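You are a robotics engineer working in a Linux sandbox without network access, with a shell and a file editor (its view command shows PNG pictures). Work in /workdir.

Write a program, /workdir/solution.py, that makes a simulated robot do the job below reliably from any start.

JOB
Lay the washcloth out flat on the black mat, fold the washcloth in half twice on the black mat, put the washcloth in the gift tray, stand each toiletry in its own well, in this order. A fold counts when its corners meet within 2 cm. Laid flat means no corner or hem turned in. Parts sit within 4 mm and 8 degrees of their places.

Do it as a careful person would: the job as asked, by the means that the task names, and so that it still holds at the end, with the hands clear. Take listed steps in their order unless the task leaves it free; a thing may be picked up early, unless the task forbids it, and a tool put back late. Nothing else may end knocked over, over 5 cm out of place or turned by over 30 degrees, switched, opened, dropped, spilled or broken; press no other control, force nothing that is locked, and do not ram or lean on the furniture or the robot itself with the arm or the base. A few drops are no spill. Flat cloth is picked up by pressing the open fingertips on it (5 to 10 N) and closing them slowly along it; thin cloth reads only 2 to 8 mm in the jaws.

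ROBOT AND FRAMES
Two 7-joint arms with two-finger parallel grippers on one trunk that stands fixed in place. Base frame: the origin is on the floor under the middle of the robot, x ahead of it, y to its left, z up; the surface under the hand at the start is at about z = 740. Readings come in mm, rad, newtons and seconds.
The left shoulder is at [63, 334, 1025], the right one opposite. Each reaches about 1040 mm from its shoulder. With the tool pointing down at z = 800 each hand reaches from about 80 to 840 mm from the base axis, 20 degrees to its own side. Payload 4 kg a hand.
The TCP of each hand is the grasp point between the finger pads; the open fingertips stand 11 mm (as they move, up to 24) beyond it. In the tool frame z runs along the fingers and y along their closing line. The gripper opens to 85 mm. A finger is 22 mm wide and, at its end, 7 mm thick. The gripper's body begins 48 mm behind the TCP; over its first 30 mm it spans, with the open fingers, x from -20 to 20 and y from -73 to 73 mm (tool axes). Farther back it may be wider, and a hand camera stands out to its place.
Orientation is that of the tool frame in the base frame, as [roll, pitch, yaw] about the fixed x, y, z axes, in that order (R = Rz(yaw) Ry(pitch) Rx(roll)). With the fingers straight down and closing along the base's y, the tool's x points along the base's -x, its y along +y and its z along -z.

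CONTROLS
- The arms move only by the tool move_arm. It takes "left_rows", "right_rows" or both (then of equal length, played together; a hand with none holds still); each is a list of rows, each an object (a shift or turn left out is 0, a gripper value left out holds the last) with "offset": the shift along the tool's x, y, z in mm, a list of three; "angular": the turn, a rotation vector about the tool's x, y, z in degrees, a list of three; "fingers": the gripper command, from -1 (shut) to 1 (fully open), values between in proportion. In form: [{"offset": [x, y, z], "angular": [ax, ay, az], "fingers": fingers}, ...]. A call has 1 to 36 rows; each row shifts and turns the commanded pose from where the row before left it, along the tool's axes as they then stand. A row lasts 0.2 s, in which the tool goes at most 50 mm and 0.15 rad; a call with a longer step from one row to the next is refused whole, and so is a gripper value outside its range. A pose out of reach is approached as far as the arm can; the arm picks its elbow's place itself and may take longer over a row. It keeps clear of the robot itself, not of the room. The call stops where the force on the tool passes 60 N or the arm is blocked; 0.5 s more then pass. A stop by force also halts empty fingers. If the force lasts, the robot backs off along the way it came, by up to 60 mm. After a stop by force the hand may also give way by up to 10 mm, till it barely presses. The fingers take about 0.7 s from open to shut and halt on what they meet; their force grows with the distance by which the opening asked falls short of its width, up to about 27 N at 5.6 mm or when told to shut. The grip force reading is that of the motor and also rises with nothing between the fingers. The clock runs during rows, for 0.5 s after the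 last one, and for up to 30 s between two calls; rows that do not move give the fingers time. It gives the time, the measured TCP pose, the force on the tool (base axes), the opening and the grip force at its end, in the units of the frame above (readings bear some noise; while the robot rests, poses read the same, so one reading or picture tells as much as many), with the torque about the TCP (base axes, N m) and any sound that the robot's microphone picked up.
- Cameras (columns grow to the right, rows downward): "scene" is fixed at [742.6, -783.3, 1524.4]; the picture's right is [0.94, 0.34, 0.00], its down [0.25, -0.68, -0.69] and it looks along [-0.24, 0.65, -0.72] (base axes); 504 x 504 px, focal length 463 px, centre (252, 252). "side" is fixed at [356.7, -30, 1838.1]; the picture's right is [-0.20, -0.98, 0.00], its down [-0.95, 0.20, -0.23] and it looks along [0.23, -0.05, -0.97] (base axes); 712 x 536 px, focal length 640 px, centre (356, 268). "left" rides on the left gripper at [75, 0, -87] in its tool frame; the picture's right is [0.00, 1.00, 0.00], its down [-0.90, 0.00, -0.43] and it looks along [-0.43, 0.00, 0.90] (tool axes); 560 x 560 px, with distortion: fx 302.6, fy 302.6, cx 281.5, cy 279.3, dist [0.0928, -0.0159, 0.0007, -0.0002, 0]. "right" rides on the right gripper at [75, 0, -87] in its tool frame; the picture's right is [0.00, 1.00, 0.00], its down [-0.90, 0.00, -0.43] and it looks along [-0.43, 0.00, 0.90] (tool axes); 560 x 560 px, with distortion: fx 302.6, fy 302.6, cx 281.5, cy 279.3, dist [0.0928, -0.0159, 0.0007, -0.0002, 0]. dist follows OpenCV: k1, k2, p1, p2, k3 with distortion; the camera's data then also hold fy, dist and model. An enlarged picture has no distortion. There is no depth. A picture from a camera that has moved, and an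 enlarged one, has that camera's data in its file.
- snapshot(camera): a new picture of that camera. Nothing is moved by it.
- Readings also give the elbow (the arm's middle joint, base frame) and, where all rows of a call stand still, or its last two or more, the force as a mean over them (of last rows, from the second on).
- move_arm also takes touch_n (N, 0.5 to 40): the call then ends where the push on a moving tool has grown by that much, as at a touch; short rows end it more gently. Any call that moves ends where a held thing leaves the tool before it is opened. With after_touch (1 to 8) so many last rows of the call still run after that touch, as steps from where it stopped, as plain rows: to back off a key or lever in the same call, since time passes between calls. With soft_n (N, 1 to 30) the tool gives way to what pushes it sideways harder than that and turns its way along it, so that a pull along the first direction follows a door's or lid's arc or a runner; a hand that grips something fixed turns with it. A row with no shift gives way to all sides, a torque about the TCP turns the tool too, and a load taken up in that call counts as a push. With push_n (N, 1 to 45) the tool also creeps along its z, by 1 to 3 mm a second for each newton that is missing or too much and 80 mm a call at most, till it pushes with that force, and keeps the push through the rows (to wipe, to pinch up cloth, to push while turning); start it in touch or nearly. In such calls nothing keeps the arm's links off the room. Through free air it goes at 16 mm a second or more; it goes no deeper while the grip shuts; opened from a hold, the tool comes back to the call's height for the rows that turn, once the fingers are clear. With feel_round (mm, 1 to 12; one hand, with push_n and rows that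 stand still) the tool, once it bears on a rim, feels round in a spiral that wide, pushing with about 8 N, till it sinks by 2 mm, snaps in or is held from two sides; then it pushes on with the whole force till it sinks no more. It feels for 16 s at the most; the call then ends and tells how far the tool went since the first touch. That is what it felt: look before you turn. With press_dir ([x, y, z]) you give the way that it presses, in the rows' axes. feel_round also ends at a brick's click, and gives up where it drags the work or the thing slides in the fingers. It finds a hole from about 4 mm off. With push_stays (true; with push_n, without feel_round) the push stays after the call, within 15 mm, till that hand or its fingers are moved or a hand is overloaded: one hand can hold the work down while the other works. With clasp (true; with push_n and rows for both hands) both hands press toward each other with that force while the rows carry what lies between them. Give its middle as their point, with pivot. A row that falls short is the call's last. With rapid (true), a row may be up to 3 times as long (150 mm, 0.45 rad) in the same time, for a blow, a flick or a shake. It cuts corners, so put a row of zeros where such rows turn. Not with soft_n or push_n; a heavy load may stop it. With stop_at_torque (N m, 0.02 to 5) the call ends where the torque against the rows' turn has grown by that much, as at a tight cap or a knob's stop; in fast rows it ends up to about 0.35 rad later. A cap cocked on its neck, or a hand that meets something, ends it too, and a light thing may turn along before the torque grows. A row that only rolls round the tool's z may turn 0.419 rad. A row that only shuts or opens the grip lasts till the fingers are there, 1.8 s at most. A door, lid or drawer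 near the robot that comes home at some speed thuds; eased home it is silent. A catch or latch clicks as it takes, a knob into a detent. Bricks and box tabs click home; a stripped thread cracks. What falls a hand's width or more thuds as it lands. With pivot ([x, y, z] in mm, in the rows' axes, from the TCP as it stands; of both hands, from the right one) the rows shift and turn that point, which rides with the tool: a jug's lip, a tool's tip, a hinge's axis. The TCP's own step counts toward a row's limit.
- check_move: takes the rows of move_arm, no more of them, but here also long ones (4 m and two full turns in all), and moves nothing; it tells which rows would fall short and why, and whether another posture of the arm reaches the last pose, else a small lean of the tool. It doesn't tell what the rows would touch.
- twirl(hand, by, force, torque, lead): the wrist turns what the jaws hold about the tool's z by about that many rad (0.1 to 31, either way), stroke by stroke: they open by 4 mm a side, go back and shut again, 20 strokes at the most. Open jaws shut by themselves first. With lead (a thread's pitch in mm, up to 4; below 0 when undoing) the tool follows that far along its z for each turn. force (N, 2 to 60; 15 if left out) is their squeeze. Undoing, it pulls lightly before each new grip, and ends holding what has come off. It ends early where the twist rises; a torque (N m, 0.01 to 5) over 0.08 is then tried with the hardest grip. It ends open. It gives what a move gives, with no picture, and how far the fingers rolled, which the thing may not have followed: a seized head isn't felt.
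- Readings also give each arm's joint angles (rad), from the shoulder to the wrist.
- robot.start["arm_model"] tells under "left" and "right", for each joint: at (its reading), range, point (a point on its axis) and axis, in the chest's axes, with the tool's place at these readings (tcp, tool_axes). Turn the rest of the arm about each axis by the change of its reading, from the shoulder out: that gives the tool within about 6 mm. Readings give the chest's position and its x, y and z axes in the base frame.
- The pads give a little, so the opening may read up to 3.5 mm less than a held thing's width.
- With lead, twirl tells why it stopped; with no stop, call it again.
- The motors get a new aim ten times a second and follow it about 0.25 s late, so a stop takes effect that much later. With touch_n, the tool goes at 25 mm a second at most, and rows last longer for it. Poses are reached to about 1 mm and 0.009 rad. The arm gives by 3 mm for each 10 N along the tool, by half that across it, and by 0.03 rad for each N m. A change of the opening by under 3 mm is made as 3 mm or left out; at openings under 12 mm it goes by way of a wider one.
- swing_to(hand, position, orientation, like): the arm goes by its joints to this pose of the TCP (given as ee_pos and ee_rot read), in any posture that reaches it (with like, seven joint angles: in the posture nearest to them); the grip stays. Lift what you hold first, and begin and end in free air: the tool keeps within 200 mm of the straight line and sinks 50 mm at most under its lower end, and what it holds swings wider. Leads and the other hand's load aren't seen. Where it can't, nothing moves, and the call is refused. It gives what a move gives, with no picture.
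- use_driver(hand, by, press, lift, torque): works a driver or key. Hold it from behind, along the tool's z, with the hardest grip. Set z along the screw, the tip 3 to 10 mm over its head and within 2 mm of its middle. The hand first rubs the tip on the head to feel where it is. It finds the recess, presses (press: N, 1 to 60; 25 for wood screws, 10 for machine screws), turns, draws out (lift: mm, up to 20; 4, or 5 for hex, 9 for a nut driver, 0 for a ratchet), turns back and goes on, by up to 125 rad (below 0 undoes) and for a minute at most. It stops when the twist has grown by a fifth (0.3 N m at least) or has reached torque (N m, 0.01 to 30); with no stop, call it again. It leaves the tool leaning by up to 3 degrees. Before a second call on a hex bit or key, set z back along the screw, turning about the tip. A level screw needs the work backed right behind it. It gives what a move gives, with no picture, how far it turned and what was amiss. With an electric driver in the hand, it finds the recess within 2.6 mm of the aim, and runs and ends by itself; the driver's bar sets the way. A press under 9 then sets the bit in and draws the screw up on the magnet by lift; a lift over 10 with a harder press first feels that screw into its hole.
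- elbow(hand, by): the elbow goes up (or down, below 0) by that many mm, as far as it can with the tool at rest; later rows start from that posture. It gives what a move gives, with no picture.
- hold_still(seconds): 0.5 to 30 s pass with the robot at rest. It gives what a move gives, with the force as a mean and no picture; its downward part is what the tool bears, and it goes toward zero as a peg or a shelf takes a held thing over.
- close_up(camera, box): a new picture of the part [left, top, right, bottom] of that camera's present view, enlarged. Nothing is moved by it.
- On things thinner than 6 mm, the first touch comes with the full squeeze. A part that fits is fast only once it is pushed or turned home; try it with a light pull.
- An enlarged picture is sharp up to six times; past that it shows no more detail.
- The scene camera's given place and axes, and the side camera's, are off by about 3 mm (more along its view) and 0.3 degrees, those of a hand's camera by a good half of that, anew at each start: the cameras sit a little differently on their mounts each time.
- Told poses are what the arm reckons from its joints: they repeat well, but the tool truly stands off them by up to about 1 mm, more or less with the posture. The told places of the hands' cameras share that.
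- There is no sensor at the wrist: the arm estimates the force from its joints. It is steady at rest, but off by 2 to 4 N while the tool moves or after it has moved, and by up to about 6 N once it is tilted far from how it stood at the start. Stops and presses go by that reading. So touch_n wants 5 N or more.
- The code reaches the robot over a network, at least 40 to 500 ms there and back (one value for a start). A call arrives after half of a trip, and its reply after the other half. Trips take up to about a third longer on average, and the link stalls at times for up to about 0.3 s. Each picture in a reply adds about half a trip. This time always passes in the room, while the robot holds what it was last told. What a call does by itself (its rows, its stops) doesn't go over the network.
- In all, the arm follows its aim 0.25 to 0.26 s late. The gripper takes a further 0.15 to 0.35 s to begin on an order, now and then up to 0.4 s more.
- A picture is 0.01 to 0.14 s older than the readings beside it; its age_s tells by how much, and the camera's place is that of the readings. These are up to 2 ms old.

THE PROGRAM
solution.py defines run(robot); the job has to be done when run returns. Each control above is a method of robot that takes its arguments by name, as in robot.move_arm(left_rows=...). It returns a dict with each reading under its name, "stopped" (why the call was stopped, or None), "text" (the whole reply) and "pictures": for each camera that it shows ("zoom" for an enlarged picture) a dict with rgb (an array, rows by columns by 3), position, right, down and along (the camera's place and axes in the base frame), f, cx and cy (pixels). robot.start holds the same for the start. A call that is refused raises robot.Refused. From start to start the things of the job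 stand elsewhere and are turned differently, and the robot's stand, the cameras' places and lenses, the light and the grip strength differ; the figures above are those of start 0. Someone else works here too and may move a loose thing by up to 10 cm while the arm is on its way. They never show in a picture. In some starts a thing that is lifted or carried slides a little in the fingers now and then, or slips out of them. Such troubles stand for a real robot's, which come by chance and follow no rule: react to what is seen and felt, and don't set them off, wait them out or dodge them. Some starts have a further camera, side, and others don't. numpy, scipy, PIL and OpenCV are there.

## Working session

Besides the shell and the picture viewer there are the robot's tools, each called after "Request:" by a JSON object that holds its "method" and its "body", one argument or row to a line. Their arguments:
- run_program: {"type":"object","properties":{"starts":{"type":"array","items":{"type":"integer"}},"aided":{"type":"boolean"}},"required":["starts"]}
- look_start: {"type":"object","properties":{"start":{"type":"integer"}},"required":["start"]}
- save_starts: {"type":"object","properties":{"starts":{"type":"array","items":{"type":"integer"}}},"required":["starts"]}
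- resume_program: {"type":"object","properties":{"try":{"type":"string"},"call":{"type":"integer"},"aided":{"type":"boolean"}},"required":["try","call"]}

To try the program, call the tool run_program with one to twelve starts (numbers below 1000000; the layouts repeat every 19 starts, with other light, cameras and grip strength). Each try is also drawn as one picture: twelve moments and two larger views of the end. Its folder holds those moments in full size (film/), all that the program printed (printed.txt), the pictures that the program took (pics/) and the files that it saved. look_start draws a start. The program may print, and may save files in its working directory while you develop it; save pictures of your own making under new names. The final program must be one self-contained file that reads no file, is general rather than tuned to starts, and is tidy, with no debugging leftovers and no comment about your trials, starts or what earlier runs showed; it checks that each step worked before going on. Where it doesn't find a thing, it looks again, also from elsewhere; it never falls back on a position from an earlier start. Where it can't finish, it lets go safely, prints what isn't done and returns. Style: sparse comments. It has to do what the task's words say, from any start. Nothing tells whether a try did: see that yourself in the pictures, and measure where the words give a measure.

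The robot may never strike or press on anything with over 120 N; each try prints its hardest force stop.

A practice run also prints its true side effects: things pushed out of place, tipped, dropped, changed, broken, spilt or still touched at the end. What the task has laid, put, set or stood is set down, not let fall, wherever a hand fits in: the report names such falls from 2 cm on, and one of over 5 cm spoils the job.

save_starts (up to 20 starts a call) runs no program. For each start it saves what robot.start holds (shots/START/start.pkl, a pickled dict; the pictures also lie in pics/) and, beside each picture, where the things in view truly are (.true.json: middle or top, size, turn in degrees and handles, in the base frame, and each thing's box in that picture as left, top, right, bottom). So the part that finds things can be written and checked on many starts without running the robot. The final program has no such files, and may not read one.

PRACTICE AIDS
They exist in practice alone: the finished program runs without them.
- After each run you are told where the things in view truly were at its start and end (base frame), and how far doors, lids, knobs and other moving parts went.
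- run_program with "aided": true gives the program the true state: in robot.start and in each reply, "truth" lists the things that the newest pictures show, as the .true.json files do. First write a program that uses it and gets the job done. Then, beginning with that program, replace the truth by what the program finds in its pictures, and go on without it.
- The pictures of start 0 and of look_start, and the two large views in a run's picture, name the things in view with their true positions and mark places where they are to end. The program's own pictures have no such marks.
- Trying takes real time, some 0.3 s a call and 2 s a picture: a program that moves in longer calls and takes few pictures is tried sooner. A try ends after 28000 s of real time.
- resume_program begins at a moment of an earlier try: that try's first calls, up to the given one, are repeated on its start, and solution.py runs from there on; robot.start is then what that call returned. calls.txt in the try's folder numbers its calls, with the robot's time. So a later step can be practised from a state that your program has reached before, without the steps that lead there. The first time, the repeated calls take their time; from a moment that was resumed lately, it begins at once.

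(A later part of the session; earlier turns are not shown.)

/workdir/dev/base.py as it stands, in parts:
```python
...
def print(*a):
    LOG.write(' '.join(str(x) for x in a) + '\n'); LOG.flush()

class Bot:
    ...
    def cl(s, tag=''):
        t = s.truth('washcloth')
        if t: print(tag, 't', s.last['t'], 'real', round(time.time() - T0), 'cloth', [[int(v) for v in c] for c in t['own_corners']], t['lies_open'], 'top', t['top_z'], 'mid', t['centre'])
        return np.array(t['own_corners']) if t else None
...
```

View /workdir/dev/v.png

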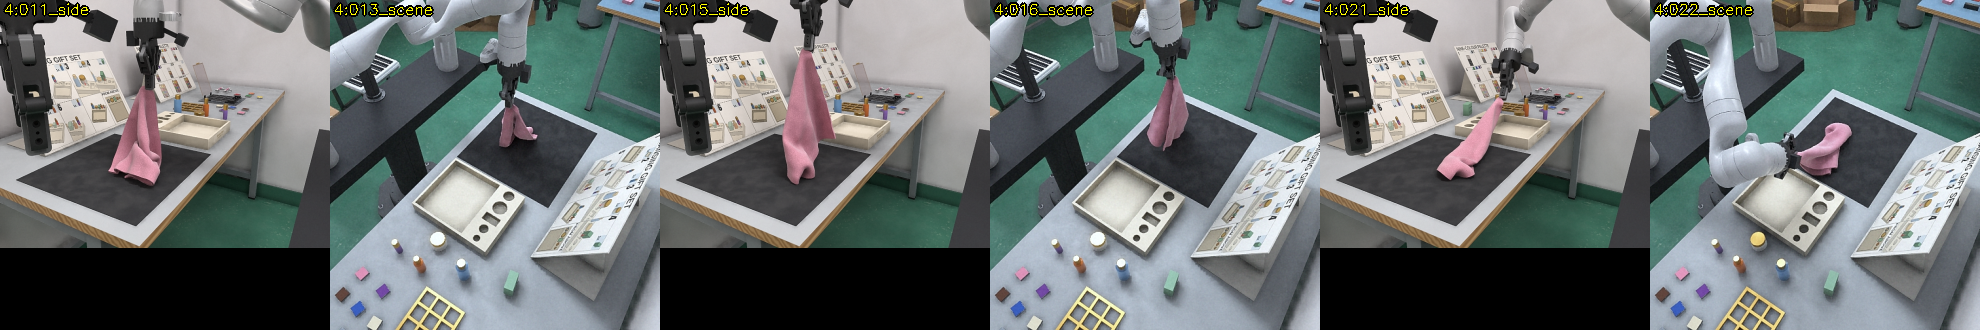

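```bash
cd /workdir; cat > dev/k.py <<'E'
import pickle,numpy as np
from scipy.spatial.transform import Rotation as Rot
np.set_printoptions(precision=3,suppress=True)
for s in (0,7):
  st=pickle.load(open(f'shots/{s}/start.pkl','rb'))
  for h in ('left','right'):
    m=st['arm_model'][h]
    P=np.array(m['point']+[m['tcp']]);A=np.array(m['axis']+m['tool_axes'])
    for i,q in enumerate(m['at']):
        R=Rot.from_rotvec(-q*A[i]/np.linalg.norm(A[i])).as_matrix()
        P[i+1:]=(P[i+1:]-P[i])@R.T+P[i]; A[i+1:]=A[i+1:]@R.T
    if s==0: print(h);print(np.hstack([P,A[:8]]));print(A[7:])
for s in range(20):
    st=pickle.load(open(f'shots/{s}/start.pkl','rb'))
    print(s,np.array(st['left_joint angles']),np.array(st['right_joint angles']),st['pictures']['left']['f'],st['pictures']['left']['dist'][:2],st['pictures']['left']['rgb'].shape[:2],st['pictures']['scene']['rgb'].shape[:2])
E
python3 dev/k.py
```

```text
left
[[  60.     330.    -128.4      0.       0.      -1.   ]
 [  59.96   335.404    0.       0.       1.       0.   ]
 [  60.04   341.768  210.381   -0.       0.       1.   ]
 [  59.937  335.378  420.789    0.       1.      -0.   ]
 [  59.933  328.994  629.231   -0.       0.       1.   ]
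 [  59.918  328.829  735.135    0.       1.       0.   ]
 [  59.804  328.613  902.635   -0.      -0.       1.   ]
 [  59.804  328.523 1044.635   -1.       0.      -0.   ]]
[[-1.  0. -0.]
 [-0. -1. -0.]
 [-0. -0.  1.]]
right
[[  60.    -330.    -128.4      0.       0.       1.   ]
 [  59.973 -335.331    0.       0.       1.       0.   ]
 [  59.966 -341.788  210.411    0.      -0.      -1.   ]
 [  59.914 -335.428  420.764    0.       1.      -0.   ]
 [  59.891 -328.993  629.202    0.      -0.      -1.   ]
 [  59.923 -328.823  735.111    0.       1.      -0.   ]
 [  59.87  -328.606  902.511    0.      -0.      -1.   ]
 [  59.81  -328.543 1044.611   -1.       0.      -0.   ]]
[[-1.  0. -0.]
 [-0. -1.  0.]
 [-0.  0.  1.]]
0 [ 0.688  0.321 -0.108  1.464  0.035  1.358  2.344] [ 0.41   0.494  1.018  1.492 -0.422  1.389 -2.51 ] 302.6 [ 0.093 -0.016] (560, 560) (504, 504)
1 [ 0.134  0.602 -0.567  1.223  0.316  1.403  2.468] [-0.871  0.546 -1.51   1.503  0.546  1.597  2.529] 302.6 [ 0.093 -0.016] (560, 560) (504, 504)
2 [ 0.031  0.417 -0.73   1.433  0.278  1.395  2.377] [-0.585  0.555 -1.288  1.424  0.531  1.548  2.473] 302.6 [ 0.093 -0.016] (560, 560) (504, 504)
3 [-0.283  0.562 -0.901  1.508  0.45   1.29   2.473] [-0.653  0.627 -1.393  1.522  0.618  1.506  2.396] 302.6 [ 0.093 -0.016] (560, 560) (504, 504)
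4 [ 0.166  0.616 -0.522  1.257  0.298  1.346  2.466] [ 0.621  0.67   1.278  1.525 -0.646  1.426 -2.452] 302.6 [ 0.093 -0.016] (560, 560) (504, 504)
5 [ 0.401  0.428 -0.276  1.395  0.117  1.335  2.459] [ 0.527  0.449  0.96   1.539 -0.37   1.347 -2.674] 302.6 [ 0.093 -0.016] (560, 560) (504, 504)
6 [ 0.202  0.607 -0.49   1.187  0.276  1.412  2.482] [-0.459  0.478 -0.934  1.621  0.4    1.248  2.592] 302.6 [ 0.093 -0.016] (560, 560) (504, 504)
7 [ 0.141  0.393 -0.565  1.424  0.209  1.384  2.431] [-0.41   0.576 -0.939  1.424  0.464  1.375  2.601] 302.6 [ 0.093 -0.016] (560, 560) (504, 504)
8 [-0.058  0.567 -0.709  1.375  0.368  1.33   2.482] [-0.543  0.581 -1.201  1.543  0.546  1.395  2.44 ] 302.6 [ 0.093 -0.016] (560, 560) (504, 504)
9 [ 0.351  0.63  -0.367  0.939  0.213  1.602  2.498] [ 0.485  0.323  1.016  1.471 -0.274  1.497 -2.615] 302.6 [ 0.093 -0.016] (560, 560) (504, 504)
10 [ 0.215  0.637 -0.513  1.178  0.3    1.398  2.449] [ 0.611  0.403  1.018  1.513 -0.346  1.415 -2.717] 302.6 [ 0.093 -0.016] (560, 560) (504, 504)
11 [ 0.127  0.361 -0.538  1.438  0.183  1.391  2.473] [-0.747  0.686 -1.494  1.618  0.686  1.484  2.347] 302.6 [ 0.093 -0.016] (560, 560) (504, 504)
12 [-0.012  0.311 -0.632  1.459  0.183  1.431  2.519] [-0.763  0.543 -1.421  1.473  0.538  1.576  2.51 ] 302.6 [ 0.093 -0.016] (560, 560) (504, 504)
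13 [ 0.686  0.38  -0.14   1.566  0.056  1.197  2.306] [ 0.449  0.525  1.082  1.421 -0.461  1.466 -2.519] 302.6 [ 0.093 -0.016] (560, 560) (504, 504)
14 [ 0.606  0.431 -0.326  1.47   0.141  1.264  2.194] [ 0.508  0.391  1.096  1.562 -0.351  1.403 -2.525] 302.6 [ 0.093 -0.016] (560, 560) (504, 504)
15 [-0.103  0.4   -0.515  1.445  0.197  1.349  2.719] [-0.251  0.562 -0.867  1.504  0.438  1.278  2.477] 302.6 [ 0.093 -0.016] (560, 560) (504, 504)
16 [ 0.159  0.606 -0.515  1.267  0.291  1.34   2.48 ] [ 0.487  0.508  1.138  1.429 -0.459  1.491 -2.505] 302.6 [ 0.093 -0.016] (560, 560) (504, 504)
17 [ 0.164  0.609 -0.546  1.201  0.307  1.41   2.461] [-0.873  0.56  -1.524  1.517  0.56   1.592  2.513] 302.6 [ 0.093 -0.016] (560, 560) (504, 504)
18 [ 0.14   0.4   -0.574  1.429  0.216  1.375  2.421] [-0.436  0.546 -1.037  1.55   0.482  1.319  2.485] 302.6 [ 0.093 -0.016] (560, 560) (504, 504)
19 [ 0.33   0.41  -0.377  1.309  0.147  1.45   2.443] [ 0.595  0.426  1.237  1.604 -0.408  1.403 -2.459] 302.6 [ 0.093 -0.016] (560, 560) (504, 504)
```

```bash
cd /workdir; mkdir -p src; cat > src/a_motion.py <<'E'
import cv2
import numpy as np
from scipy import ndimage, optimize
from scipy.spatial.transform import Rotation as Rot

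HANDS = ('left', 'right')
SIDE = {'left': 1.0, 'right': -1.0}
OTHER = {'left': 'right', 'right': 'left'}
UP = np.array([0.0, 0.0, 1.0])
UPPER_ARM, FOREARM, WRIST = 420.8, 314.4, 309.5


class Trouble(Exception):
    """A step did not work."""


# ---------------------------------------------------------------- geometry

def vec(*a):
    return np.array(a, float)


def at(p, z):
    return vec(p[0], p[1], z)


def norm(v):
    return float(np.linalg.norm(v))


def unit(v):
    return np.asarray(v, float) / max(norm(v), 1e-9)


def heading(v):
    return float(np.degrees(np.arctan2(v[1], v[0])))


def toward(deg):
    return vec(np.cos(np.radians(deg)), np.sin(np.radians(deg)), 0)


def wrap(deg, period=360):
    return (deg + period / 2) % period - period / 2


def turn(axis, deg):
    return Rot.from_rotvec(unit(axis) * np.radians(deg)).as_matrix()


def down(yaw):
    """Fingers straight down, the camera on the side that `yaw` points to."""
    return turn(UP, yaw) @ np.diag([1.0, -1.0, -1.0])


def lean(R, way, deg):
    """Tips the tool so that the fingers point more along the level direction `way`."""
    return turn(np.cross(way, UP), deg) @ R


def tip_length(opening):
    """How far the fingertips stand beyond the TCP."""
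    return np.sqrt(57.15 ** 2 - (opening / 2 - 6) ** 2) - 32.8


def shoulder(hand):
    return vec(60, 332 * SIDE[hand], 1025)


def zyz(M):
    return (np.arctan2(M[1, 2], M[0, 2]), np.arccos(np.clip(M[2, 2], -1, 1)), np.arctan2(M[2, 1], -M[2, 0]))


def posture(hand, p, R):
    """Joint angles with the elbow up for a tool pose, or None if it is too far."""
    span = p - WRIST * R[:, 2] - shoulder(hand)
    d = norm(span)
    if not 250 < d < UPPER_ARM + FOREARM - 3:
        return None
    azimuth = np.arctan2(span[1], span[0])
    bend = np.arccos((d * d - UPPER_ARM ** 2 - FOREARM ** 2) / (2 * UPPER_ARM * FOREARM))
    upper = np.arccos(span[2] / d) - np.arctan2(FOREARM * np.sin(bend), UPPER_ARM + FOREARM * np.cos(bend))
    ca, sa, cf, sf = np.cos(azimuth), np.sin(azimuth), np.cos(upper + bend), np.sin(upper + bend)
    forearm = np.array([[ca * cf, -sa, ca * sf], [sa * cf, ca, sa * sf], [-sf, 0, cf]])
    a, b, c = zyz(forearm.T @ R * vec(-1, -1, 1))
    s = SIDE[hand]
    return vec(-s * azimuth, upper, 0, bend, s * a, b, s * c)


def ease(hand, p, R):
    """Roughly the radians left to the nearest joint limit; below 0 the pose is to be avoided."""
    q = posture(hand, p, R)
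    if q is None:
        return -0.5 - abs(norm(p - WRIST * R[:, 2] - shoulder(hand)) - 500) / 500
    return min(q[3] - 0.3, 2.45 - q[3], 1.98 - q[5], q[5] - 0.15, 2.85 - abs(q[6]), 2.6 - abs(q[4]))


def between(a, b, step=35.0, spin=0.13, rows=1):
    """Poses (p, R, opening) along the straight way from pose a to pose b."""
    shift = b[0] - a[0]
    rotation = Rot.from_matrix(a[1].T @ b[1]).as_rotvec()
    n = max(rows, int(np.ceil(norm(shift) / step)), int(np.ceil(norm(rotation) / spin)))
    opening = b[2] if len(b) > 2 else None
    return [(a[0] + shift * k / n, a[1] @ Rot.from_rotvec(rotation * k / n).as_matrix(), opening)
            for k in range(1, n + 1)]


# ---------------------------------------------------------------- pictures

class View:
    """A picture with its camera."""

    def __init__(self, picture):
        self.rgb = picture['rgb']
        self.origin = np.array(picture['position'], float)
        self.axes = np.array([unit(picture[k]) for k in ('right', 'down', 'along')])
        self.focal = vec(picture['f'], picture.get('fy', picture['f']))
        self.centre = vec(picture['cx'], picture['cy']) - 0.5
        self.dist = np.array(picture.get('dist', np.zeros(5)), float)
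        self.size = vec(self.rgb.shape[1], self.rgb.shape[0])

    def distort(self, xy):
        k1, k2, p1, p2, k3 = self.dist
        x, y = xy[..., 0], xy[..., 1]
        r = np.minimum(x * x + y * y, 2.5)
        gain = 1 + r * (k1 + r * (k2 + r * k3))
        return np.stack([x * gain + 2 * p1 * x * y + p2 * (r + 2 * x * x),
                         y * gain + 2 * p2 * x * y + p1 * (r + 2 * y * y)], -1)

    def project(self, points):
        c = (np.asarray(points, float) - self.origin) @ self.axes.T
        return self.distort(np.clip(c[..., :2] / np.maximum(c[..., 2:], 1e-3), -9, 9)) * self.focal + self.centre

    def rays(self, pixels):
        seen = (np.asarray(pixels, float) - self.centre) / self.focal
        xy = seen.copy()
        for _ in range(10):
            xy += seen - self.distort(xy)
        return np.concatenate([xy, np.ones_like(xy[..., :1])], -1) @ self.axes

    def on_plane(self, pixels, z):
        d = self.rays(pixels)
        return self.origin + d * ((z - self.origin[2]) / np.minimum(d[..., 2:], -1e-3))

    def inside(self, pixels, margin=0):
        return np.all((pixels >= margin) & (pixels <= self.size - 1 - margin), -1)

    def sample(self, image, points):
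        """Values of `image`, laid out like this picture, at a grid of places in the room."""
        uv = self.project(points).astype(np.float32)
        return cv2.remap(image, uv[..., 0], uv[..., 1], cv2.INTER_LINEAR)


# ---------------------------------------------------------------- the robot

class Rig:
    """Moves in base-frame poses and keeps the latest readings."""

    def __init__(self, robot):
        self.robot = robot
        self.state = dict(robot.start)

    def call(self, name, **arguments):
        reply = getattr(self.robot, name)(**arguments)
        self.state.update(reply)
        note(self, name, reply)  # DEV
        return reply

    def pose(self, hand):
        return (np.array(self.state[hand + '_ee_pos'], float),
                Rot.from_euler('xyz', self.state[hand + '_ee_rot']).as_matrix())

    def width(self, hand):
        return self.state[hand + '_width']

    def force(self, hand):
        return np.array(self.state[hand + '_force'], float)

    def rows(self, hand, poses):
        p, R = self.pose(hand)
        rows = []
        for q, Q, opening in poses:
            row = {'offset': (R.T @ (q - p)).tolist(),
                   'angular': Rot.from_matrix(R.T @ Q).as_rotvec(degrees=True).tolist()}
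            if opening is not None:
                row['fingers'] = float(np.clip(opening / 42.5 - 1, -1, 1))
            rows.append(row)
            p, R = q, Q
        return rows

    def play(self, paths, **options):
        """Runs each hand's list of poses; False if the move was stopped or fell short."""
        n = max(len(path) for path in paths.values())
        paths = {hand: path + path[-1:] * (n - len(path)) for hand, path in paths.items()}
        for first in range(0, n, 36):
            part = {hand: path[first:first + 36] for hand, path in paths.items()}
            reply = self.call('move_arm', **{h + '_rows': self.rows(h, part[h]) for h in part}, **options)
            if reply['stopped'] or any(norm(self.pose(h)[0] - part[h][-1][0]) > 12 for h in part):
                return False
        return True

    def move(self, goals, step=35.0, **options):
        """Takes each hand straight through its list of poses, the hands keeping time with each other."""
        last = {hand: self.pose(hand) for hand in goals}
        paths = {hand: [] for hand in goals}
        for stage in zip(*goals.values()):
            n = max(len(between(last[hand], goal, step)) for hand, goal in zip(goals, stage))
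            for hand, goal in zip(goals, stage):
                paths[hand] += between(last[hand], goal, step, rows=n)
                last[hand] = goal
        return self.play(paths, **options)

    def go(self, hand, p, R=None, opening=None, step=35.0, **options):
        return self.move({hand: [(p, self.pose(hand)[1] if R is None else R, opening)]}, step, **options)

    def fingers(self, hands, *openings, **options):
        rows = [{'fingers': float(np.clip(w / 42.5 - 1, -1, 1))} for w in openings]
        self.call('move_arm', **{hand + '_rows': rows for hand in hands}, **options)

    def swing(self, hand, p, R):
        like = posture(hand, p, R)
        if like is None:
            return False
        try:
            reply = self.call('swing_to', hand=hand, position=p.tolist(),
                              orientation=Rot.from_matrix(R).as_euler('xyz').tolist(), like=like.tolist())
        except self.robot.Refused as why:
            log('swing refused', why)  # DEV
            return False
        return not reply['stopped']

    def snap(self, camera):
        return View(self.call('snapshot', camera=camera)['pictures'][camera])

    def zoom(self, camera, view, points, margin=10):
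        """An enlarged picture of the part of `view` that shows these points."""
        uv = view.project(points)
        half = min((uv.max(0) - uv.min(0)).max() / 2 + margin, view.size.min() / 2)
        middle = np.clip((uv.max(0) + uv.min(0)) / 2, half, view.size - half)
        box = [int(round(v)) for v in (*(middle - half), *(middle + half))]
        return View(self.call('close_up', camera=camera, box=box)['pictures']['zoom'])
E
cat > dev/shim.py <<'E'

import time as _time
_LOG = open('log.txt', 'w'); _T0 = _time.time(); _N = [0]; VERBOSE = [1]
np.set_printoptions(precision=1, suppress=True, linewidth=200)
def _fmt(x):
    if isinstance(x, (float, np.floating)): return '%.2f' % x
    if isinstance(x, np.ndarray): return str(np.round(x.astype(float), 1).tolist())
    if isinstance(x, (list, tuple)): return '(' + ', '.join(_fmt(v) for v in x) + ')'
    return str(x)
def log(*a):
    _LOG.write(' '.join(_fmt(x) for x in a) + '\n'); _LOG.flush()
_PREV = {}
def truth(rig, name, key='centre'):
    for t in rig.state.get('truth') or []:
        if t['name'] == name and key in t: return t
def note(rig, name, rep):
    _N[0] += 1
    s = '#%d %s' % (_N[0], name[:5])
    if 't' in rep:
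        s += ' t=%.1f r=%d' % (rep['t'], _time.time() - _T0)
        for h in HANDS:
            cur = np.array(rep[h + '_ee_pos'] + [rep[h + '_width'], rep[h + '_gripper_force'] / 3, rep[h + '_joint angles'][6] * 30])
            if h not in _PREV or np.abs(cur - _PREV[h]).max() > 0.7:
                s += ' | %s %s F%s w%.1f g%.0f' % (h[0].upper(), rep[h + '_ee_pos'], rep[h + '_force'], rep[h + '_width'], rep[h + '_gripper_force'])
                if VERBOSE[0] > 1: s += ' q%s' % np.round(rep[h + '_joint angles'], 1).tolist()
            _PREV[h] = cur
        t = truth(rig, 'washcloth')
        if t:
            c = np.array(t['own_corners']).astype(int)
            if 'c' not in _PREV or np.abs(c - _PREV['c']).max() > 1:
                s += ' | C ' + ' '.join(','.join(map(str, v)) for v in c) + ' o%.2f top%d' % (t['lies_open'], t['top_z']); _PREV['c'] = c
    log(s.replace(', ', ','))
    for l in rep['text'].split('\n'):
        if not l.startswith(('t:', 'left_', 'right_', 'chest', 'taken')) and 'joints allow' not in l and 'of its own' not in l:
            log('   >>', l.split('; the commanded')[0][:220])
def show(rig, cam, P, r):
    if cam not in _PREV: 
        try: _PREV[cam] = View(rig.robot.start['pictures'][cam]) if cam in rig.robot.start['pictures'] else rig.snap(cam)
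        except Exception: return
    return rig.zoom(cam, _PREV[cam], P + r * np.vstack([np.eye(3), -np.eye(3)]))
def corners(rig): return np.array(truth(rig, 'washcloth')['own_corners'], float)
E
cat > dev/t_cloth.py <<'E'
import sys,pickle,json
exec(open('src/a_motion.py').read())
ims=[]
for s in range(19):
    st=pickle.load(open(f'shots/{s}/start.pkl','rb'))
    T=[t for t in json.load(open(f'shots/{s}/pics/000_left.true.json'))['things'] if t['name']=='washcloth'][0]
    v=View(st['pictures']['left'])
    C=np.array(T['own_corners']); m=np.array(T['centre'])
    e=unit(at(C[1]-C[2],0)); f=np.cross(UP,e)
    g=np.arange(-160,160,1.0)
    P=at(m,746)+g[None,:,None]*e-g[:,None,None]*f
    im=v.sample(v.rgb,P)[:,:,::-1].copy()
    for i,c in enumerate(C):
        cv2.circle(im,(int((c-m)@e+160),int(-(c-m)@f+160)),2,(0,255,0),-1)
    cv2.putText(im,f'{s} {heading(e):.0f} {norm(C[1]-C[2]):.0f}',(3,14),0,0.5,(0,255,255),1)
    ims.append(im)
ims.append(ims[0]*0)
cv2.imwrite('dev/v.png',np.vstack([np.hstack(ims[i*5:i*5+5]) for i in range(4)]))
E
python3 dev/t_cloth.py
```

```text
(no output)
```

View /workdir/dev/v.png

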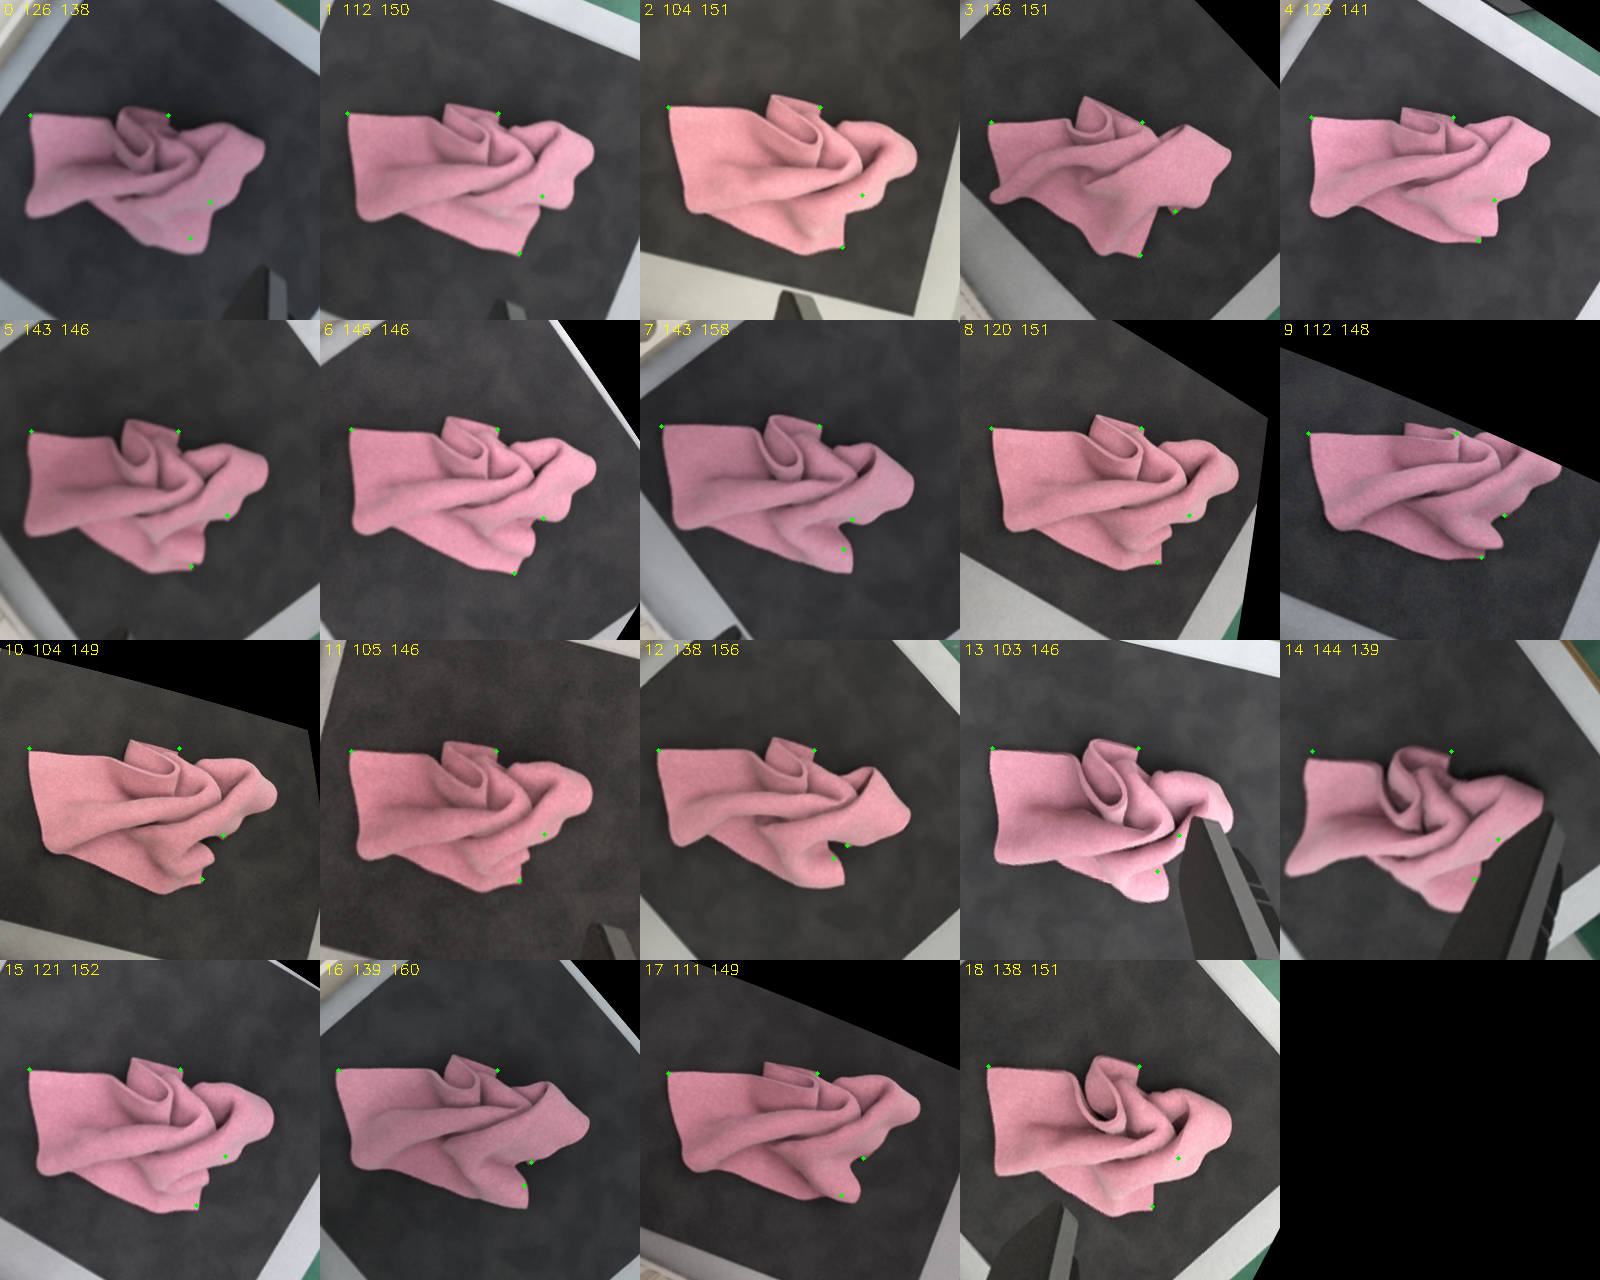

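```bash
cd /workdir; cat > dev/x_common.py <<'E'

import pickle, glob
KEYS = {(533, 50): 0, (576, 190): 1, (500, 269): 2, (501, 239): 3, (543, 120): 4, (518, 142): 5, (517, 175): 6, (492, 203): 7, (484, 289): 8, (415, 148): 9, (477, 183): 10, (546, 161): 11, (496, 231): 12, (527, 84): 13, (628, 76): 14, (514, 306): 15, (538, 110): 16, (471, 199): 17, (534, 263): 18}
def layout(rig):
    m = np.array(truth(rig, 'washcloth')['centre'][:2])
    return KEYS[min(KEYS, key=lambda k: norm(m - k))]
def matc(rig): return at(np.array(truth(rig, 'gift tray')['centre']) + vec(25, 320, 0), 742)
def tcp(tip, R, w=0): return tip - tip_length(w) * R[:, 2]
def best_R(hand, tip, axis_heading):
    out = []
    for yaw in (axis_heading + 90, axis_heading - 90):
        for l in (0, 10, -10, 20, -20):
            R = lean(down(yaw), toward(yaw), l)
            out.append((min(0.3, ease(hand, tcp(tip, R), R), ease(hand, tcp(tip + UP * 120, R), R)) - abs(l) * 0.005, yaw, l, R))
    b = max(out, key=lambda o: o[0]); log('bestR', hand, b[:3]); return b[3]
def pinch(rig, G, w=40, f=7):
    for h, (tip, R) in G.items():
        rig.swing(h, tcp(tip + UP * 130, R), R)
    rig.move({h: [(tcp(tip + UP * 60, R), R, w), (tcp(tip + UP * 10, R, w), R, w)] for h, (tip, R) in G.items()}, 25)
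    rig.fingers(G, *[w] * 5, push_n=f)
    rig.fingers(G, *np.linspace(w, 12, 6)[1:], 0, 0, 0, push_n=f)
def park(rig, h):
    s = SIDE[h]; rig.swing(h, vec(400, s * 480, 1000), down(s * 90))
def overhead(rig, h, P, height=330, yaw=90):
    R = lean(down(yaw), toward(yaw), 10)
    rig.swing(h, P + UP * height - R @ vec(75, 0, -87), R)
    return rig.snap(h)
E
cat > dev/e3.py <<'E'
def run(robot):
    VERBOSE[0] = 2
    rig = Rig(robot); L = layout(rig); M = matc(rig); C = corners(rig)
    var = {4: 0, 3: 0, 10: 1, 5: 1, 6: 2, 7: 3}[L]
    e = unit(at(C[1] - C[2], 0)); d = toward(heading(e) - 45)
    tip = at(C[2] + d * 22, 744)
    if var == 0:
        park(rig, 'left')
        R = best_R('right', tip, heading(d)); pinch(rig, {'right': (tip, R)})
        rig.move({'right': [(tcp(tip + UP * 60, R), R), (tcp(tip - e * 110 + UP * 70, R), R)]}, 20)
        overhead(rig, 'left', at(C[1], 745), 300, -100 if 0 else 90)
        return
    h = 'left'; park(rig, 'right')
    R = best_R(h, tip, heading(d)); pinch(rig, {h: (tip, R)})
    top = M + vec(0, -110, 380)
    want = {1: 90, 2: -90, 3: 180}[var]
    yaw0 = heading(R[:, 0]); az = heading(top - shoulder(h))
    yaw0 = az + wrap(yaw0 - az); yaw = az + wrap(yaw0 + want - heading(d) - az)
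    rig.move({h: [(tcp(tip + UP * 100, R), R), (tcp(top, R), R), (tcp(top, R), down((yaw + yaw0) / 2)), (tcp(top, R), down(yaw))]}, 30)
    rig.call('hold_still', seconds=1)
    show(rig, 'scene', M + UP * 150, 280)
    R = down(yaw)
    rig.move({h: [(tcp(M + vec(0, -110, 330), R), R), (tcp(M + vec(0, 170, 40), R), R), (tcp(M + vec(0, 185, 5), R), R)]}, 25)
    rig.fingers([h], 40); rig.go(h, rig.pose(h)[0] + UP * 130, opening=85)
    overhead(rig, h, M)
E
cat > dev/mk.sh <<'E'
cd /workdir; cat src/a_motion.py dev/shim.py dev/x_common.py $1 > solution.py; python3 -m py_compile solution.py; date
E
sh dev/mk.sh dev/e3.py
```

```text
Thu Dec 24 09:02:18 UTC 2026
```

Request:
{"method": "run_program", "body": {
  "starts": [4,3,10,5,6,7],
  "aided": true
}}

```text
start 4: the program ran to its end; ended at 39 s after 8 calls; force stops 0; side effects: none; picture: runs/005_start4/film.png
truly, at the start (base frame, mm): washcloth middle [543.0, 120.0, 767.0], its own corners [[548.0, 188.0, 748.0], [500.0, 108.0, 745.0], [576.0, -11.0, 745.0], [590.0, 196.0, 746.0]], 29% lying open; black mat top [601.0, 130.0, 742.0], turned -90.0 degrees; gift tray top [536.0, -190.0, 746.0], turned -90.0 degrees; toner bottle middle [692.0, -367.0, 785.0], turned 46.0 degrees; cream jar middle [582.0, -338.0, 760.0], turned 86.0 degrees; soap carton middle [812.0, -321.0, 765.0], turned 13.0 degrees; serum bottle middle [587.0, -419.0, 778.0], turned 28.0 degrees; balm stick middle [502.0, -416.0, 771.0], turned 26.0 degrees; purple colour pan middle [546.0, -520.0, 744.0], turned -103.0 degrees; pink colour pan middle [466.0, -520.0, 744.0], turned -96.0 degrees; gift tray middle [576.0, -190.0, 758.0], turned -90.0 degrees; blue colour pan middle [526.0, -585.0, 744.0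], turned -103.0 degrees; gold grid middle [696.0, -505.0, 744.0], turned -87.0 degrees; brown colour pan middle [466.0, -585.0, 744.0], turned -93.0 degrees; cream colour pan middle [586.0, -585.0, 744.0], turned -81.0 degrees; palette lid middle [731.0, -720.0, 839.0], turned to 112.0 degrees (shut 0.0, open 112.0)
truly, at the end (base frame, mm): washcloth middle [543.0, 119.0, 766.0], its own corners [[548.0, 188.0, 748.0], [500.0, 108.0, 745.0], [577.0, -7.0, 745.0], [590.0, 196.0, 746.0]], 29% lying open; black mat top [601.0, 130.0, 742.0], turned -90.0 degrees; gift tray top [536.0, -190.0, 746.0], turned -90.0 degrees; toner bottle middle [692.0, -367.0, 785.0], turned 46.0 degrees; cream jar middle [582.0, -338.0, 760.0], turned 86.0 degrees; soap carton middle [812.0, -321.0, 765.0], turned 13.0 degrees; serum bottle middle [587.0, -419.0, 778.0], turned 28.0 degrees; balm stick middle [502.0, -416.0, 771.0], turned 26.0 degrees; gift tray middle [576.0, -190.0, 758.0], turned -90.0 degrees; leaflet middle [918.0, -20.0, 873.0], turned -92.0 degrees
truly, parts that move: palette lid turns from 0 (shut) to 112 (open) degrees: 112 at the start, 112 to 112 on the way, 112 at the end

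start 3: the program ran to its end; ended at 33 s after 8 calls; force stops 0; side effects: face cloth is still touched; picture: runs/005_start3/film.png
truly, at the start (base frame, mm): washcloth middle [501.0, 239.0, 765.0], its own corners [[497.0, 315.0, 748.0], [459.0, 228.0, 746.0], [568.0, 123.0, 745.0], [553.0, 322.0, 746.0]], 28% lying open; black mat top [451.0, 230.0, 742.0], turned -90.0 degrees; gift tray top [386.0, -90.0, 746.0], turned -90.0 degrees; toner bottle middle [650.0, -179.0, 785.0], turned -135.0 degrees; cream jar middle [343.0, -292.0, 760.0], turned -41.0 degrees; soap carton middle [671.0, -268.0, 765.0], turned -175.0 degrees; serum bottle middle [533.0, -269.0, 778.0], turned -79.0 degrees; balm stick middle [411.0, -309.0, 771.0], turned 94.0 degrees; leaflet middle [775.0, 94.0, 873.0], turned -98.0 degrees; gold grid middle [546.0, -405.0, 744.0], turned -87.0 degrees; gift tray middle [426.0, -90.0, 758.0], turned -90.0 degrees; purple colour pan middle [396.0, -420.0, 744.0], turned -103.0 degrees; pink colour pan middle [316.0, -420.0, 744.0], turned -96.0 degrees; cream colour pan middle [436.0, -485.0, 744.0], turned -81.0 degrees; blue colour pan middle [376.0, -485.0, 744.0], turned -103.0 degrees; brown colour pan middle [316.0, -485.0, 744.0], turned -93.0 degrees
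truly, at the end (base frame, mm): washcloth middle [539.0, 188.0, 766.0], its own corners [[412.0, 273.0, 751.0], [466.0, 221.0, 745.0], [645.0, 61.0, 806.0], [590.0, 289.0, 750.0]], 42% lying open; black mat top [451.0, 230.0, 742.0], turned -90.0 degrees; gift tray top [386.0, -90.0, 746.0], turned -90.0 degrees; toner bottle middle [650.0, -179.0, 785.0], turned -135.0 degrees; cream jar middle [343.0, -292.0, 760.0], turned -41.0 degrees; soap carton middle [671.0, -268.0, 765.0], turned -175.0 degrees; serum bottle middle [533.0, -269.0, 778.0], turned -79.0 degrees; balm stick middle [411.0, -309.0, 771.0], turned 94.0 degrees; leaflet middle [775.0, 94.0, 873.0], turned -98.0 degrees; gift tray middle [426.0, -90.0, 758.0], turned -90.0 degrees
truly, parts that move: palette lid turns from 0 (shut) to 112 (open) degrees: 112 at the start, 112 to 112 on the way, 112 at the end

start 10: the program ran to its end; ended at 50 s after 13 calls; force stops 0; side effects: none; picture: runs/005_start10/film.png
truly, at the start (base frame, mm): washcloth middle [477.0, 183.0, 764.0], its own corners [[496.0, 253.0, 747.0], [422.0, 189.0, 745.0], [458.0, 44.0, 745.0], [544.0, 243.0, 745.0]], 32% lying open; black mat top [451.0, 180.0, 742.0], turned -90.0 degrees; gift tray top [386.0, -140.0, 746.0], turned -90.0 degrees; toner bottle middle [619.0, -208.0, 785.0], turned -123.0 degrees; cream jar middle [518.0, -318.0, 760.0], turned -49.0 degrees; soap carton middle [367.0, -320.0, 765.0], turned -112.0 degrees; serum bottle middle [439.0, -338.0, 778.0], turned 18.0 degrees; balm stick middle [410.0, -405.0, 771.0], turned 147.0 degrees; leaflet middle [769.0, 58.0, 873.0], turned -102.0 degrees; gold grid middle [546.0, -455.0, 744.0], turned -87.0 degrees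; purple colour pan middle [396.0, -470.0, 744.0], turned -103.0 degrees; gift tray middle [426.0, -140.0, 758.0], turned -90.0 degrees; cream colour pan middle [436.0, -535.0, 744.0], turned -81.0 degrees; pink colour pan middle [316.0, -470.0, 744.0], turned -96.0 degrees; blue colour pan middle [376.0, -535.0, 744.0], turned -103.0 degrees; palette lid middle [581.0, -670.0, 839.0], turned to 112.0 degrees (shut 0.0, open 112.0)
truly, at the end (base frame, mm): washcloth middle [449.0, 194.0, 758.0], its own corners [[483.0, 124.0, 745.0], [514.0, 123.0, 778.0], [460.0, 373.0, 758.0], [511.0, 116.0, 769.0]], 30% lying open; black mat top [451.0, 180.0, 742.0], turned -90.0 degrees; gift tray top [386.0, -140.0, 746.0], turned -90.0 degrees; toner bottle middle [619.0, -208.0, 785.0], turned -123.0 degrees; cream jar middle [518.0, -318.0, 760.0], turned -49.0 degrees; soap carton middle [367.0, -320.0, 765.0], turned -112.0 degrees; serum bottle middle [439.0, -338.0, 778.0], turned 18.0 degrees; balm stick middle [410.0, -405.0, 771.0], turned 147.0 degrees; purple colour pan middle [396.0, -470.0, 744.0], turned -103.0 degrees; blue colour pan middle [376.0, -535.0, 744.0], turned -103.0 degrees; cream colour pan middle [436.0, -535.0, 744.0], turned -81.0 degrees; pink colour pan middle [316.0, -470.0, 744.0], turned -96.0 degrees; brown colour pan middle [316.0, -535.0, 744.0], turned -93.0 degrees; gold grid middle [546.0, -455.0, 744.0], turned -87.0 degrees; palette lid middle [581.0, -670.0, 839.0], turned to 112.0 degrees (shut 0.0, open 112.0); palette case middle [472.0, -670.0, 754.0], turned -90.0 degrees
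truly, parts that move: palette lid turns from 0 (shut) to 112 (open) degrees: 112 at the start, 112 to 112 on the way, 112 at the end

start 5: the program ran to its end; ended at 45 s after 13 calls; force stops 0; side effects: none; picture: runs/005_start5/film.png
truly, at the start (base frame, mm): washcloth middle [518.0, 142.0, 765.0], its own corners [[486.0, 211.0, 746.0], [474.0, 114.0, 745.0], [591.0, 26.0, 745.0], [545.0, 230.0, 745.0]], 31% lying open; black mat top [501.0, 130.0, 742.0], turned -90.0 degrees; gift tray top [436.0, -190.0, 746.0], turned -90.0 degrees; toner bottle middle [685.0, -280.0, 785.0], turned -20.0 degrees; cream jar middle [513.0, -350.0, 760.0], turned -135.0 degrees; soap carton middle [614.0, -343.0, 765.0], turned -57.0 degrees; serum bottle middle [420.0, -334.0, 778.0], turned 65.0 degrees; balm stick middle [558.0, -408.0, 771.0], turned 38.0 degrees; purple colour pan middle [446.0, -520.0, 744.0], turned -103.0 degrees; gold grid middle [596.0, -505.0, 744.0], turned -87.0 degrees; gift tray middle [476.0, -190.0, 758.0], turned -90.0 degrees; pink colour pan middle [366.0, -520.0, 744.0], turned -96.0 degrees; cream colour pan middle [486.0, -585.0, 744.0], turned -81.0 degrees; blue colour pan middle [426.0, -585.0, 744.0], turned -103.0 degrees; brown colour pan middle [366.0, -585.0, 744.0], turned -93.0 degrees; leaflet middle [811.0, 56.0, 873.0], turned -88.0 degrees
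truly, at the end (base frame, mm): washcloth middle [519.0, 141.0, 765.0], its own corners [[486.0, 211.0, 746.0], [474.0, 114.0, 745.0], [593.0, 26.0, 745.0], [545.0, 230.0, 745.0]], 31% lying open; black mat top [501.0, 130.0, 742.0], turned -90.0 degrees; gift tray top [436.0, -190.0, 746.0], turned -90.0 degrees; toner bottle middle [685.0, -280.0, 785.0], turned -20.0 degrees; cream jar middle [513.0, -350.0, 760.0], turned -135.0 degrees; soap carton middle [614.0, -343.0, 765.0], turned -57.0 degrees; serum bottle middle [420.0, -334.0, 778.0], turned 65.0 degrees; balm stick middle [558.0, -408.0, 771.0], turned 38.0 degrees; pink colour pan middle [366.0, -520.0, 744.0], turned -96.0 degrees; purple colour pan middle [446.0, -520.0, 744.0], turned -103.0 degrees; blue colour pan middle [426.0, -585.0, 744.0], turned -103.0 degrees; brown colour pan middle [366.0, -585.0, 744.0], turned -93.0 degrees; cream colour pan middle [486.0, -585.0, 744.0], turned -81.0 degrees; gold grid middle [596.0, -505.0, 744.0], turned -87.0 degrees; leaflet middle [811.0, 56.0, 873.0], turned -88.0 degrees; gift tray middle [476.0, -190.0, 758.0], turned -90.0 degrees
truly, parts that move: palette lid turns from 0 (shut) to 112 (open) degrees: 112 at the start, 112 to 112 on the way, 112 at the end

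start 6: the program ran to its end; ended at 51 s after 14 calls; force stops 0; side effects: none; picture: runs/005_start6/film.png
truly, at the start (base frame, mm): washcloth middle [517.0, 175.0, 765.0], its own corners [[487.0, 243.0, 748.0], [474.0, 144.0, 745.0], [593.0, 60.0, 745.0], [543.0, 271.0, 745.0]], 31% lying open; black mat top [551.0, 180.0, 742.0], turned -90.0 degrees; gift tray top [486.0, -140.0, 746.0], turned -90.0 degrees; toner bottle middle [581.0, -293.0, 785.0], turned -157.0 degrees; cream jar middle [390.0, -376.0, 760.0], turned -79.0 degrees; soap carton middle [516.0, -366.0, 765.0], turned 160.0 degrees; serum bottle middle [731.0, -244.0, 778.0], turned 65.0 degrees; balm stick middle [736.0, -366.0, 771.0], turned 5.0 degrees; gift tray middle [526.0, -140.0, 758.0], turned -90.0 degrees; purple colour pan middle [496.0, -470.0, 744.0], turned -103.0 degrees; pink colour pan middle [416.0, -470.0, 744.0], turned -96.0 degrees; gold grid middle [646.0, -455.0, 744.0], turned -87.0 degrees; blue colour pan middle [476.0, -535.0, 744.0], turned -103.0 degrees; cream colour pan middle [536.0, -535.0, 744.0], turned -81.0 degrees; brown colour pan middle [416.0, -535.0, 744.0], turned -93.0 degrees; leaflet middle [900.0, 45.0, 873.0], turned -86.0 degrees
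truly, at the end (base frame, mm): washcloth middle [571.0, 182.0, 753.0], its own corners [[614.0, 25.0, 745.0], [580.0, 192.0, 744.0], [551.0, 378.0, 743.0], [514.0, 181.0, 745.0]], 48% lying open; black mat top [551.0, 180.0, 742.0], turned -90.0 degrees; gift tray top [486.0, -140.0, 746.0], turned -90.0 degrees; toner bottle middle [581.0, -293.0, 785.0], turned -157.0 degrees; cream jar middle [390.0, -376.0, 760.0], turned -79.0 degrees; soap carton middle [516.0, -366.0, 765.0], turned 160.0 degrees; serum bottle middle [731.0, -244.0, 778.0], turned 65.0 degrees; balm stick middle [736.0, -366.0, 771.0], turned 5.0 degrees; pink colour pan middle [416.0, -470.0, 744.0], turned -96.0 degrees; brown colour pan middle [416.0, -535.0, 744.0], turned -93.0 degrees; blue colour pan middle [476.0, -535.0, 744.0], turned -103.0 degrees; purple colour pan middle [496.0, -470.0, 744.0], turned -103.0 degrees; cream colour pan middle [536.0, -535.0, 744.0], turned -81.0 degrees; gift tray middle [526.0, -140.0, 758.0], turned -90.0 degrees; gold grid middle [646.0, -455.0, 744.0], turned -87.0 degrees; palette case middle [572.0, -670.0, 754.0], turned -90.0 degrees
truly, parts that move: palette lid turns from 0 (shut) to 112 (open) degrees: 112 at the start, 112 to 112 on the way, 112 at the end

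start 7: the program ran to its end; ended at 51 s after 13 calls; force stops 0; side effects: none; picture: runs/005_start7/film.png
truly, at the start (base frame, mm): washcloth middle [492.0, 203.0, 764.0], its own corners [[474.0, 266.0, 748.0], [444.0, 172.0, 745.0], [570.0, 77.0, 745.0], [499.0, 285.0, 745.0]], 32% lying open; black mat top [451.0, 230.0, 742.0], turned -90.0 degrees; gift tray top [386.0, -90.0, 746.0], turned -90.0 degrees; toner bottle middle [282.0, -262.0, 785.0], turned 91.0 degrees; cream jar middle [346.0, -250.0, 760.0], turned -7.0 degrees; soap carton middle [670.0, -317.0, 765.0], turned 141.0 degrees; serum bottle middle [448.0, -238.0, 778.0], turned 36.0 degrees; balm stick middle [492.0, -302.0, 771.0], turned -54.0 degrees; gold grid middle [546.0, -405.0, 744.0], turned -87.0 degrees; gift tray middle [426.0, -90.0, 758.0], turned -90.0 degrees; purple colour pan middle [396.0, -420.0, 744.0], turned -103.0 degrees; cream colour pan middle [436.0, -485.0, 744.0], turned -81.0 degrees; pink colour pan middle [316.0, -420.0, 744.0], turned -96.0 degrees; blue colour pan middle [376.0, -485.0, 744.0], turned -103.0 degrees; palette lid middle [581.0, -620.0, 839.0], turned to 112.0 degrees (shut 0.0, open 112.0); brown colour pan middle [316.0, -485.0, 744.0], turned -93.0 degrees
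truly, at the end (base frame, mm): washcloth middle [435.0, 241.0, 753.0], its own corners [[402.0, 157.0, 744.0], [539.0, 197.0, 745.0], [457.0, 436.0, 761.0], [450.0, 239.0, 745.0]], 44% lying open; black mat top [451.0, 230.0, 742.0], turned -90.0 degrees; gift tray top [386.0, -90.0, 746.0], turned -90.0 degrees; toner bottle middle [282.0, -262.0, 785.0], turned 91.0 degrees; cream jar middle [346.0, -250.0, 760.0], turned -7.0 degrees; soap carton middle [670.0, -317.0, 765.0], turned 141.0 degrees; serum bottle middle [448.0, -238.0, 778.0], turned 36.0 degrees; balm stick middle [492.0, -302.0, 771.0], turned -54.0 degrees; blue colour pan middle [376.0, -485.0, 744.0], turned -103.0 degrees; cream colour pan middle [436.0, -485.0, 744.0], turned -81.0 degrees; purple colour pan middle [396.0, -420.0, 744.0], turned -103.0 degrees; brown colour pan middle [316.0, -485.0, 744.0], turned -93.0 degrees; pink colour pan middle [316.0, -420.0, 744.0], turned -96.0 degrees; palette lid middle [581.0, -620.0, 839.0], turned to 112.0 degrees (shut 0.0, open 112.0); palette case middle [472.0, -620.0, 754.0], turned -90.0 degrees; gold grid middle [546.0, -405.0, 744.0], turned -87.0 degrees
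truly, parts that move: palette lid turns from 0 (shut) to 112 (open) degrees: 112 at the start, 112 to 112 on the way, 112 at the end
```

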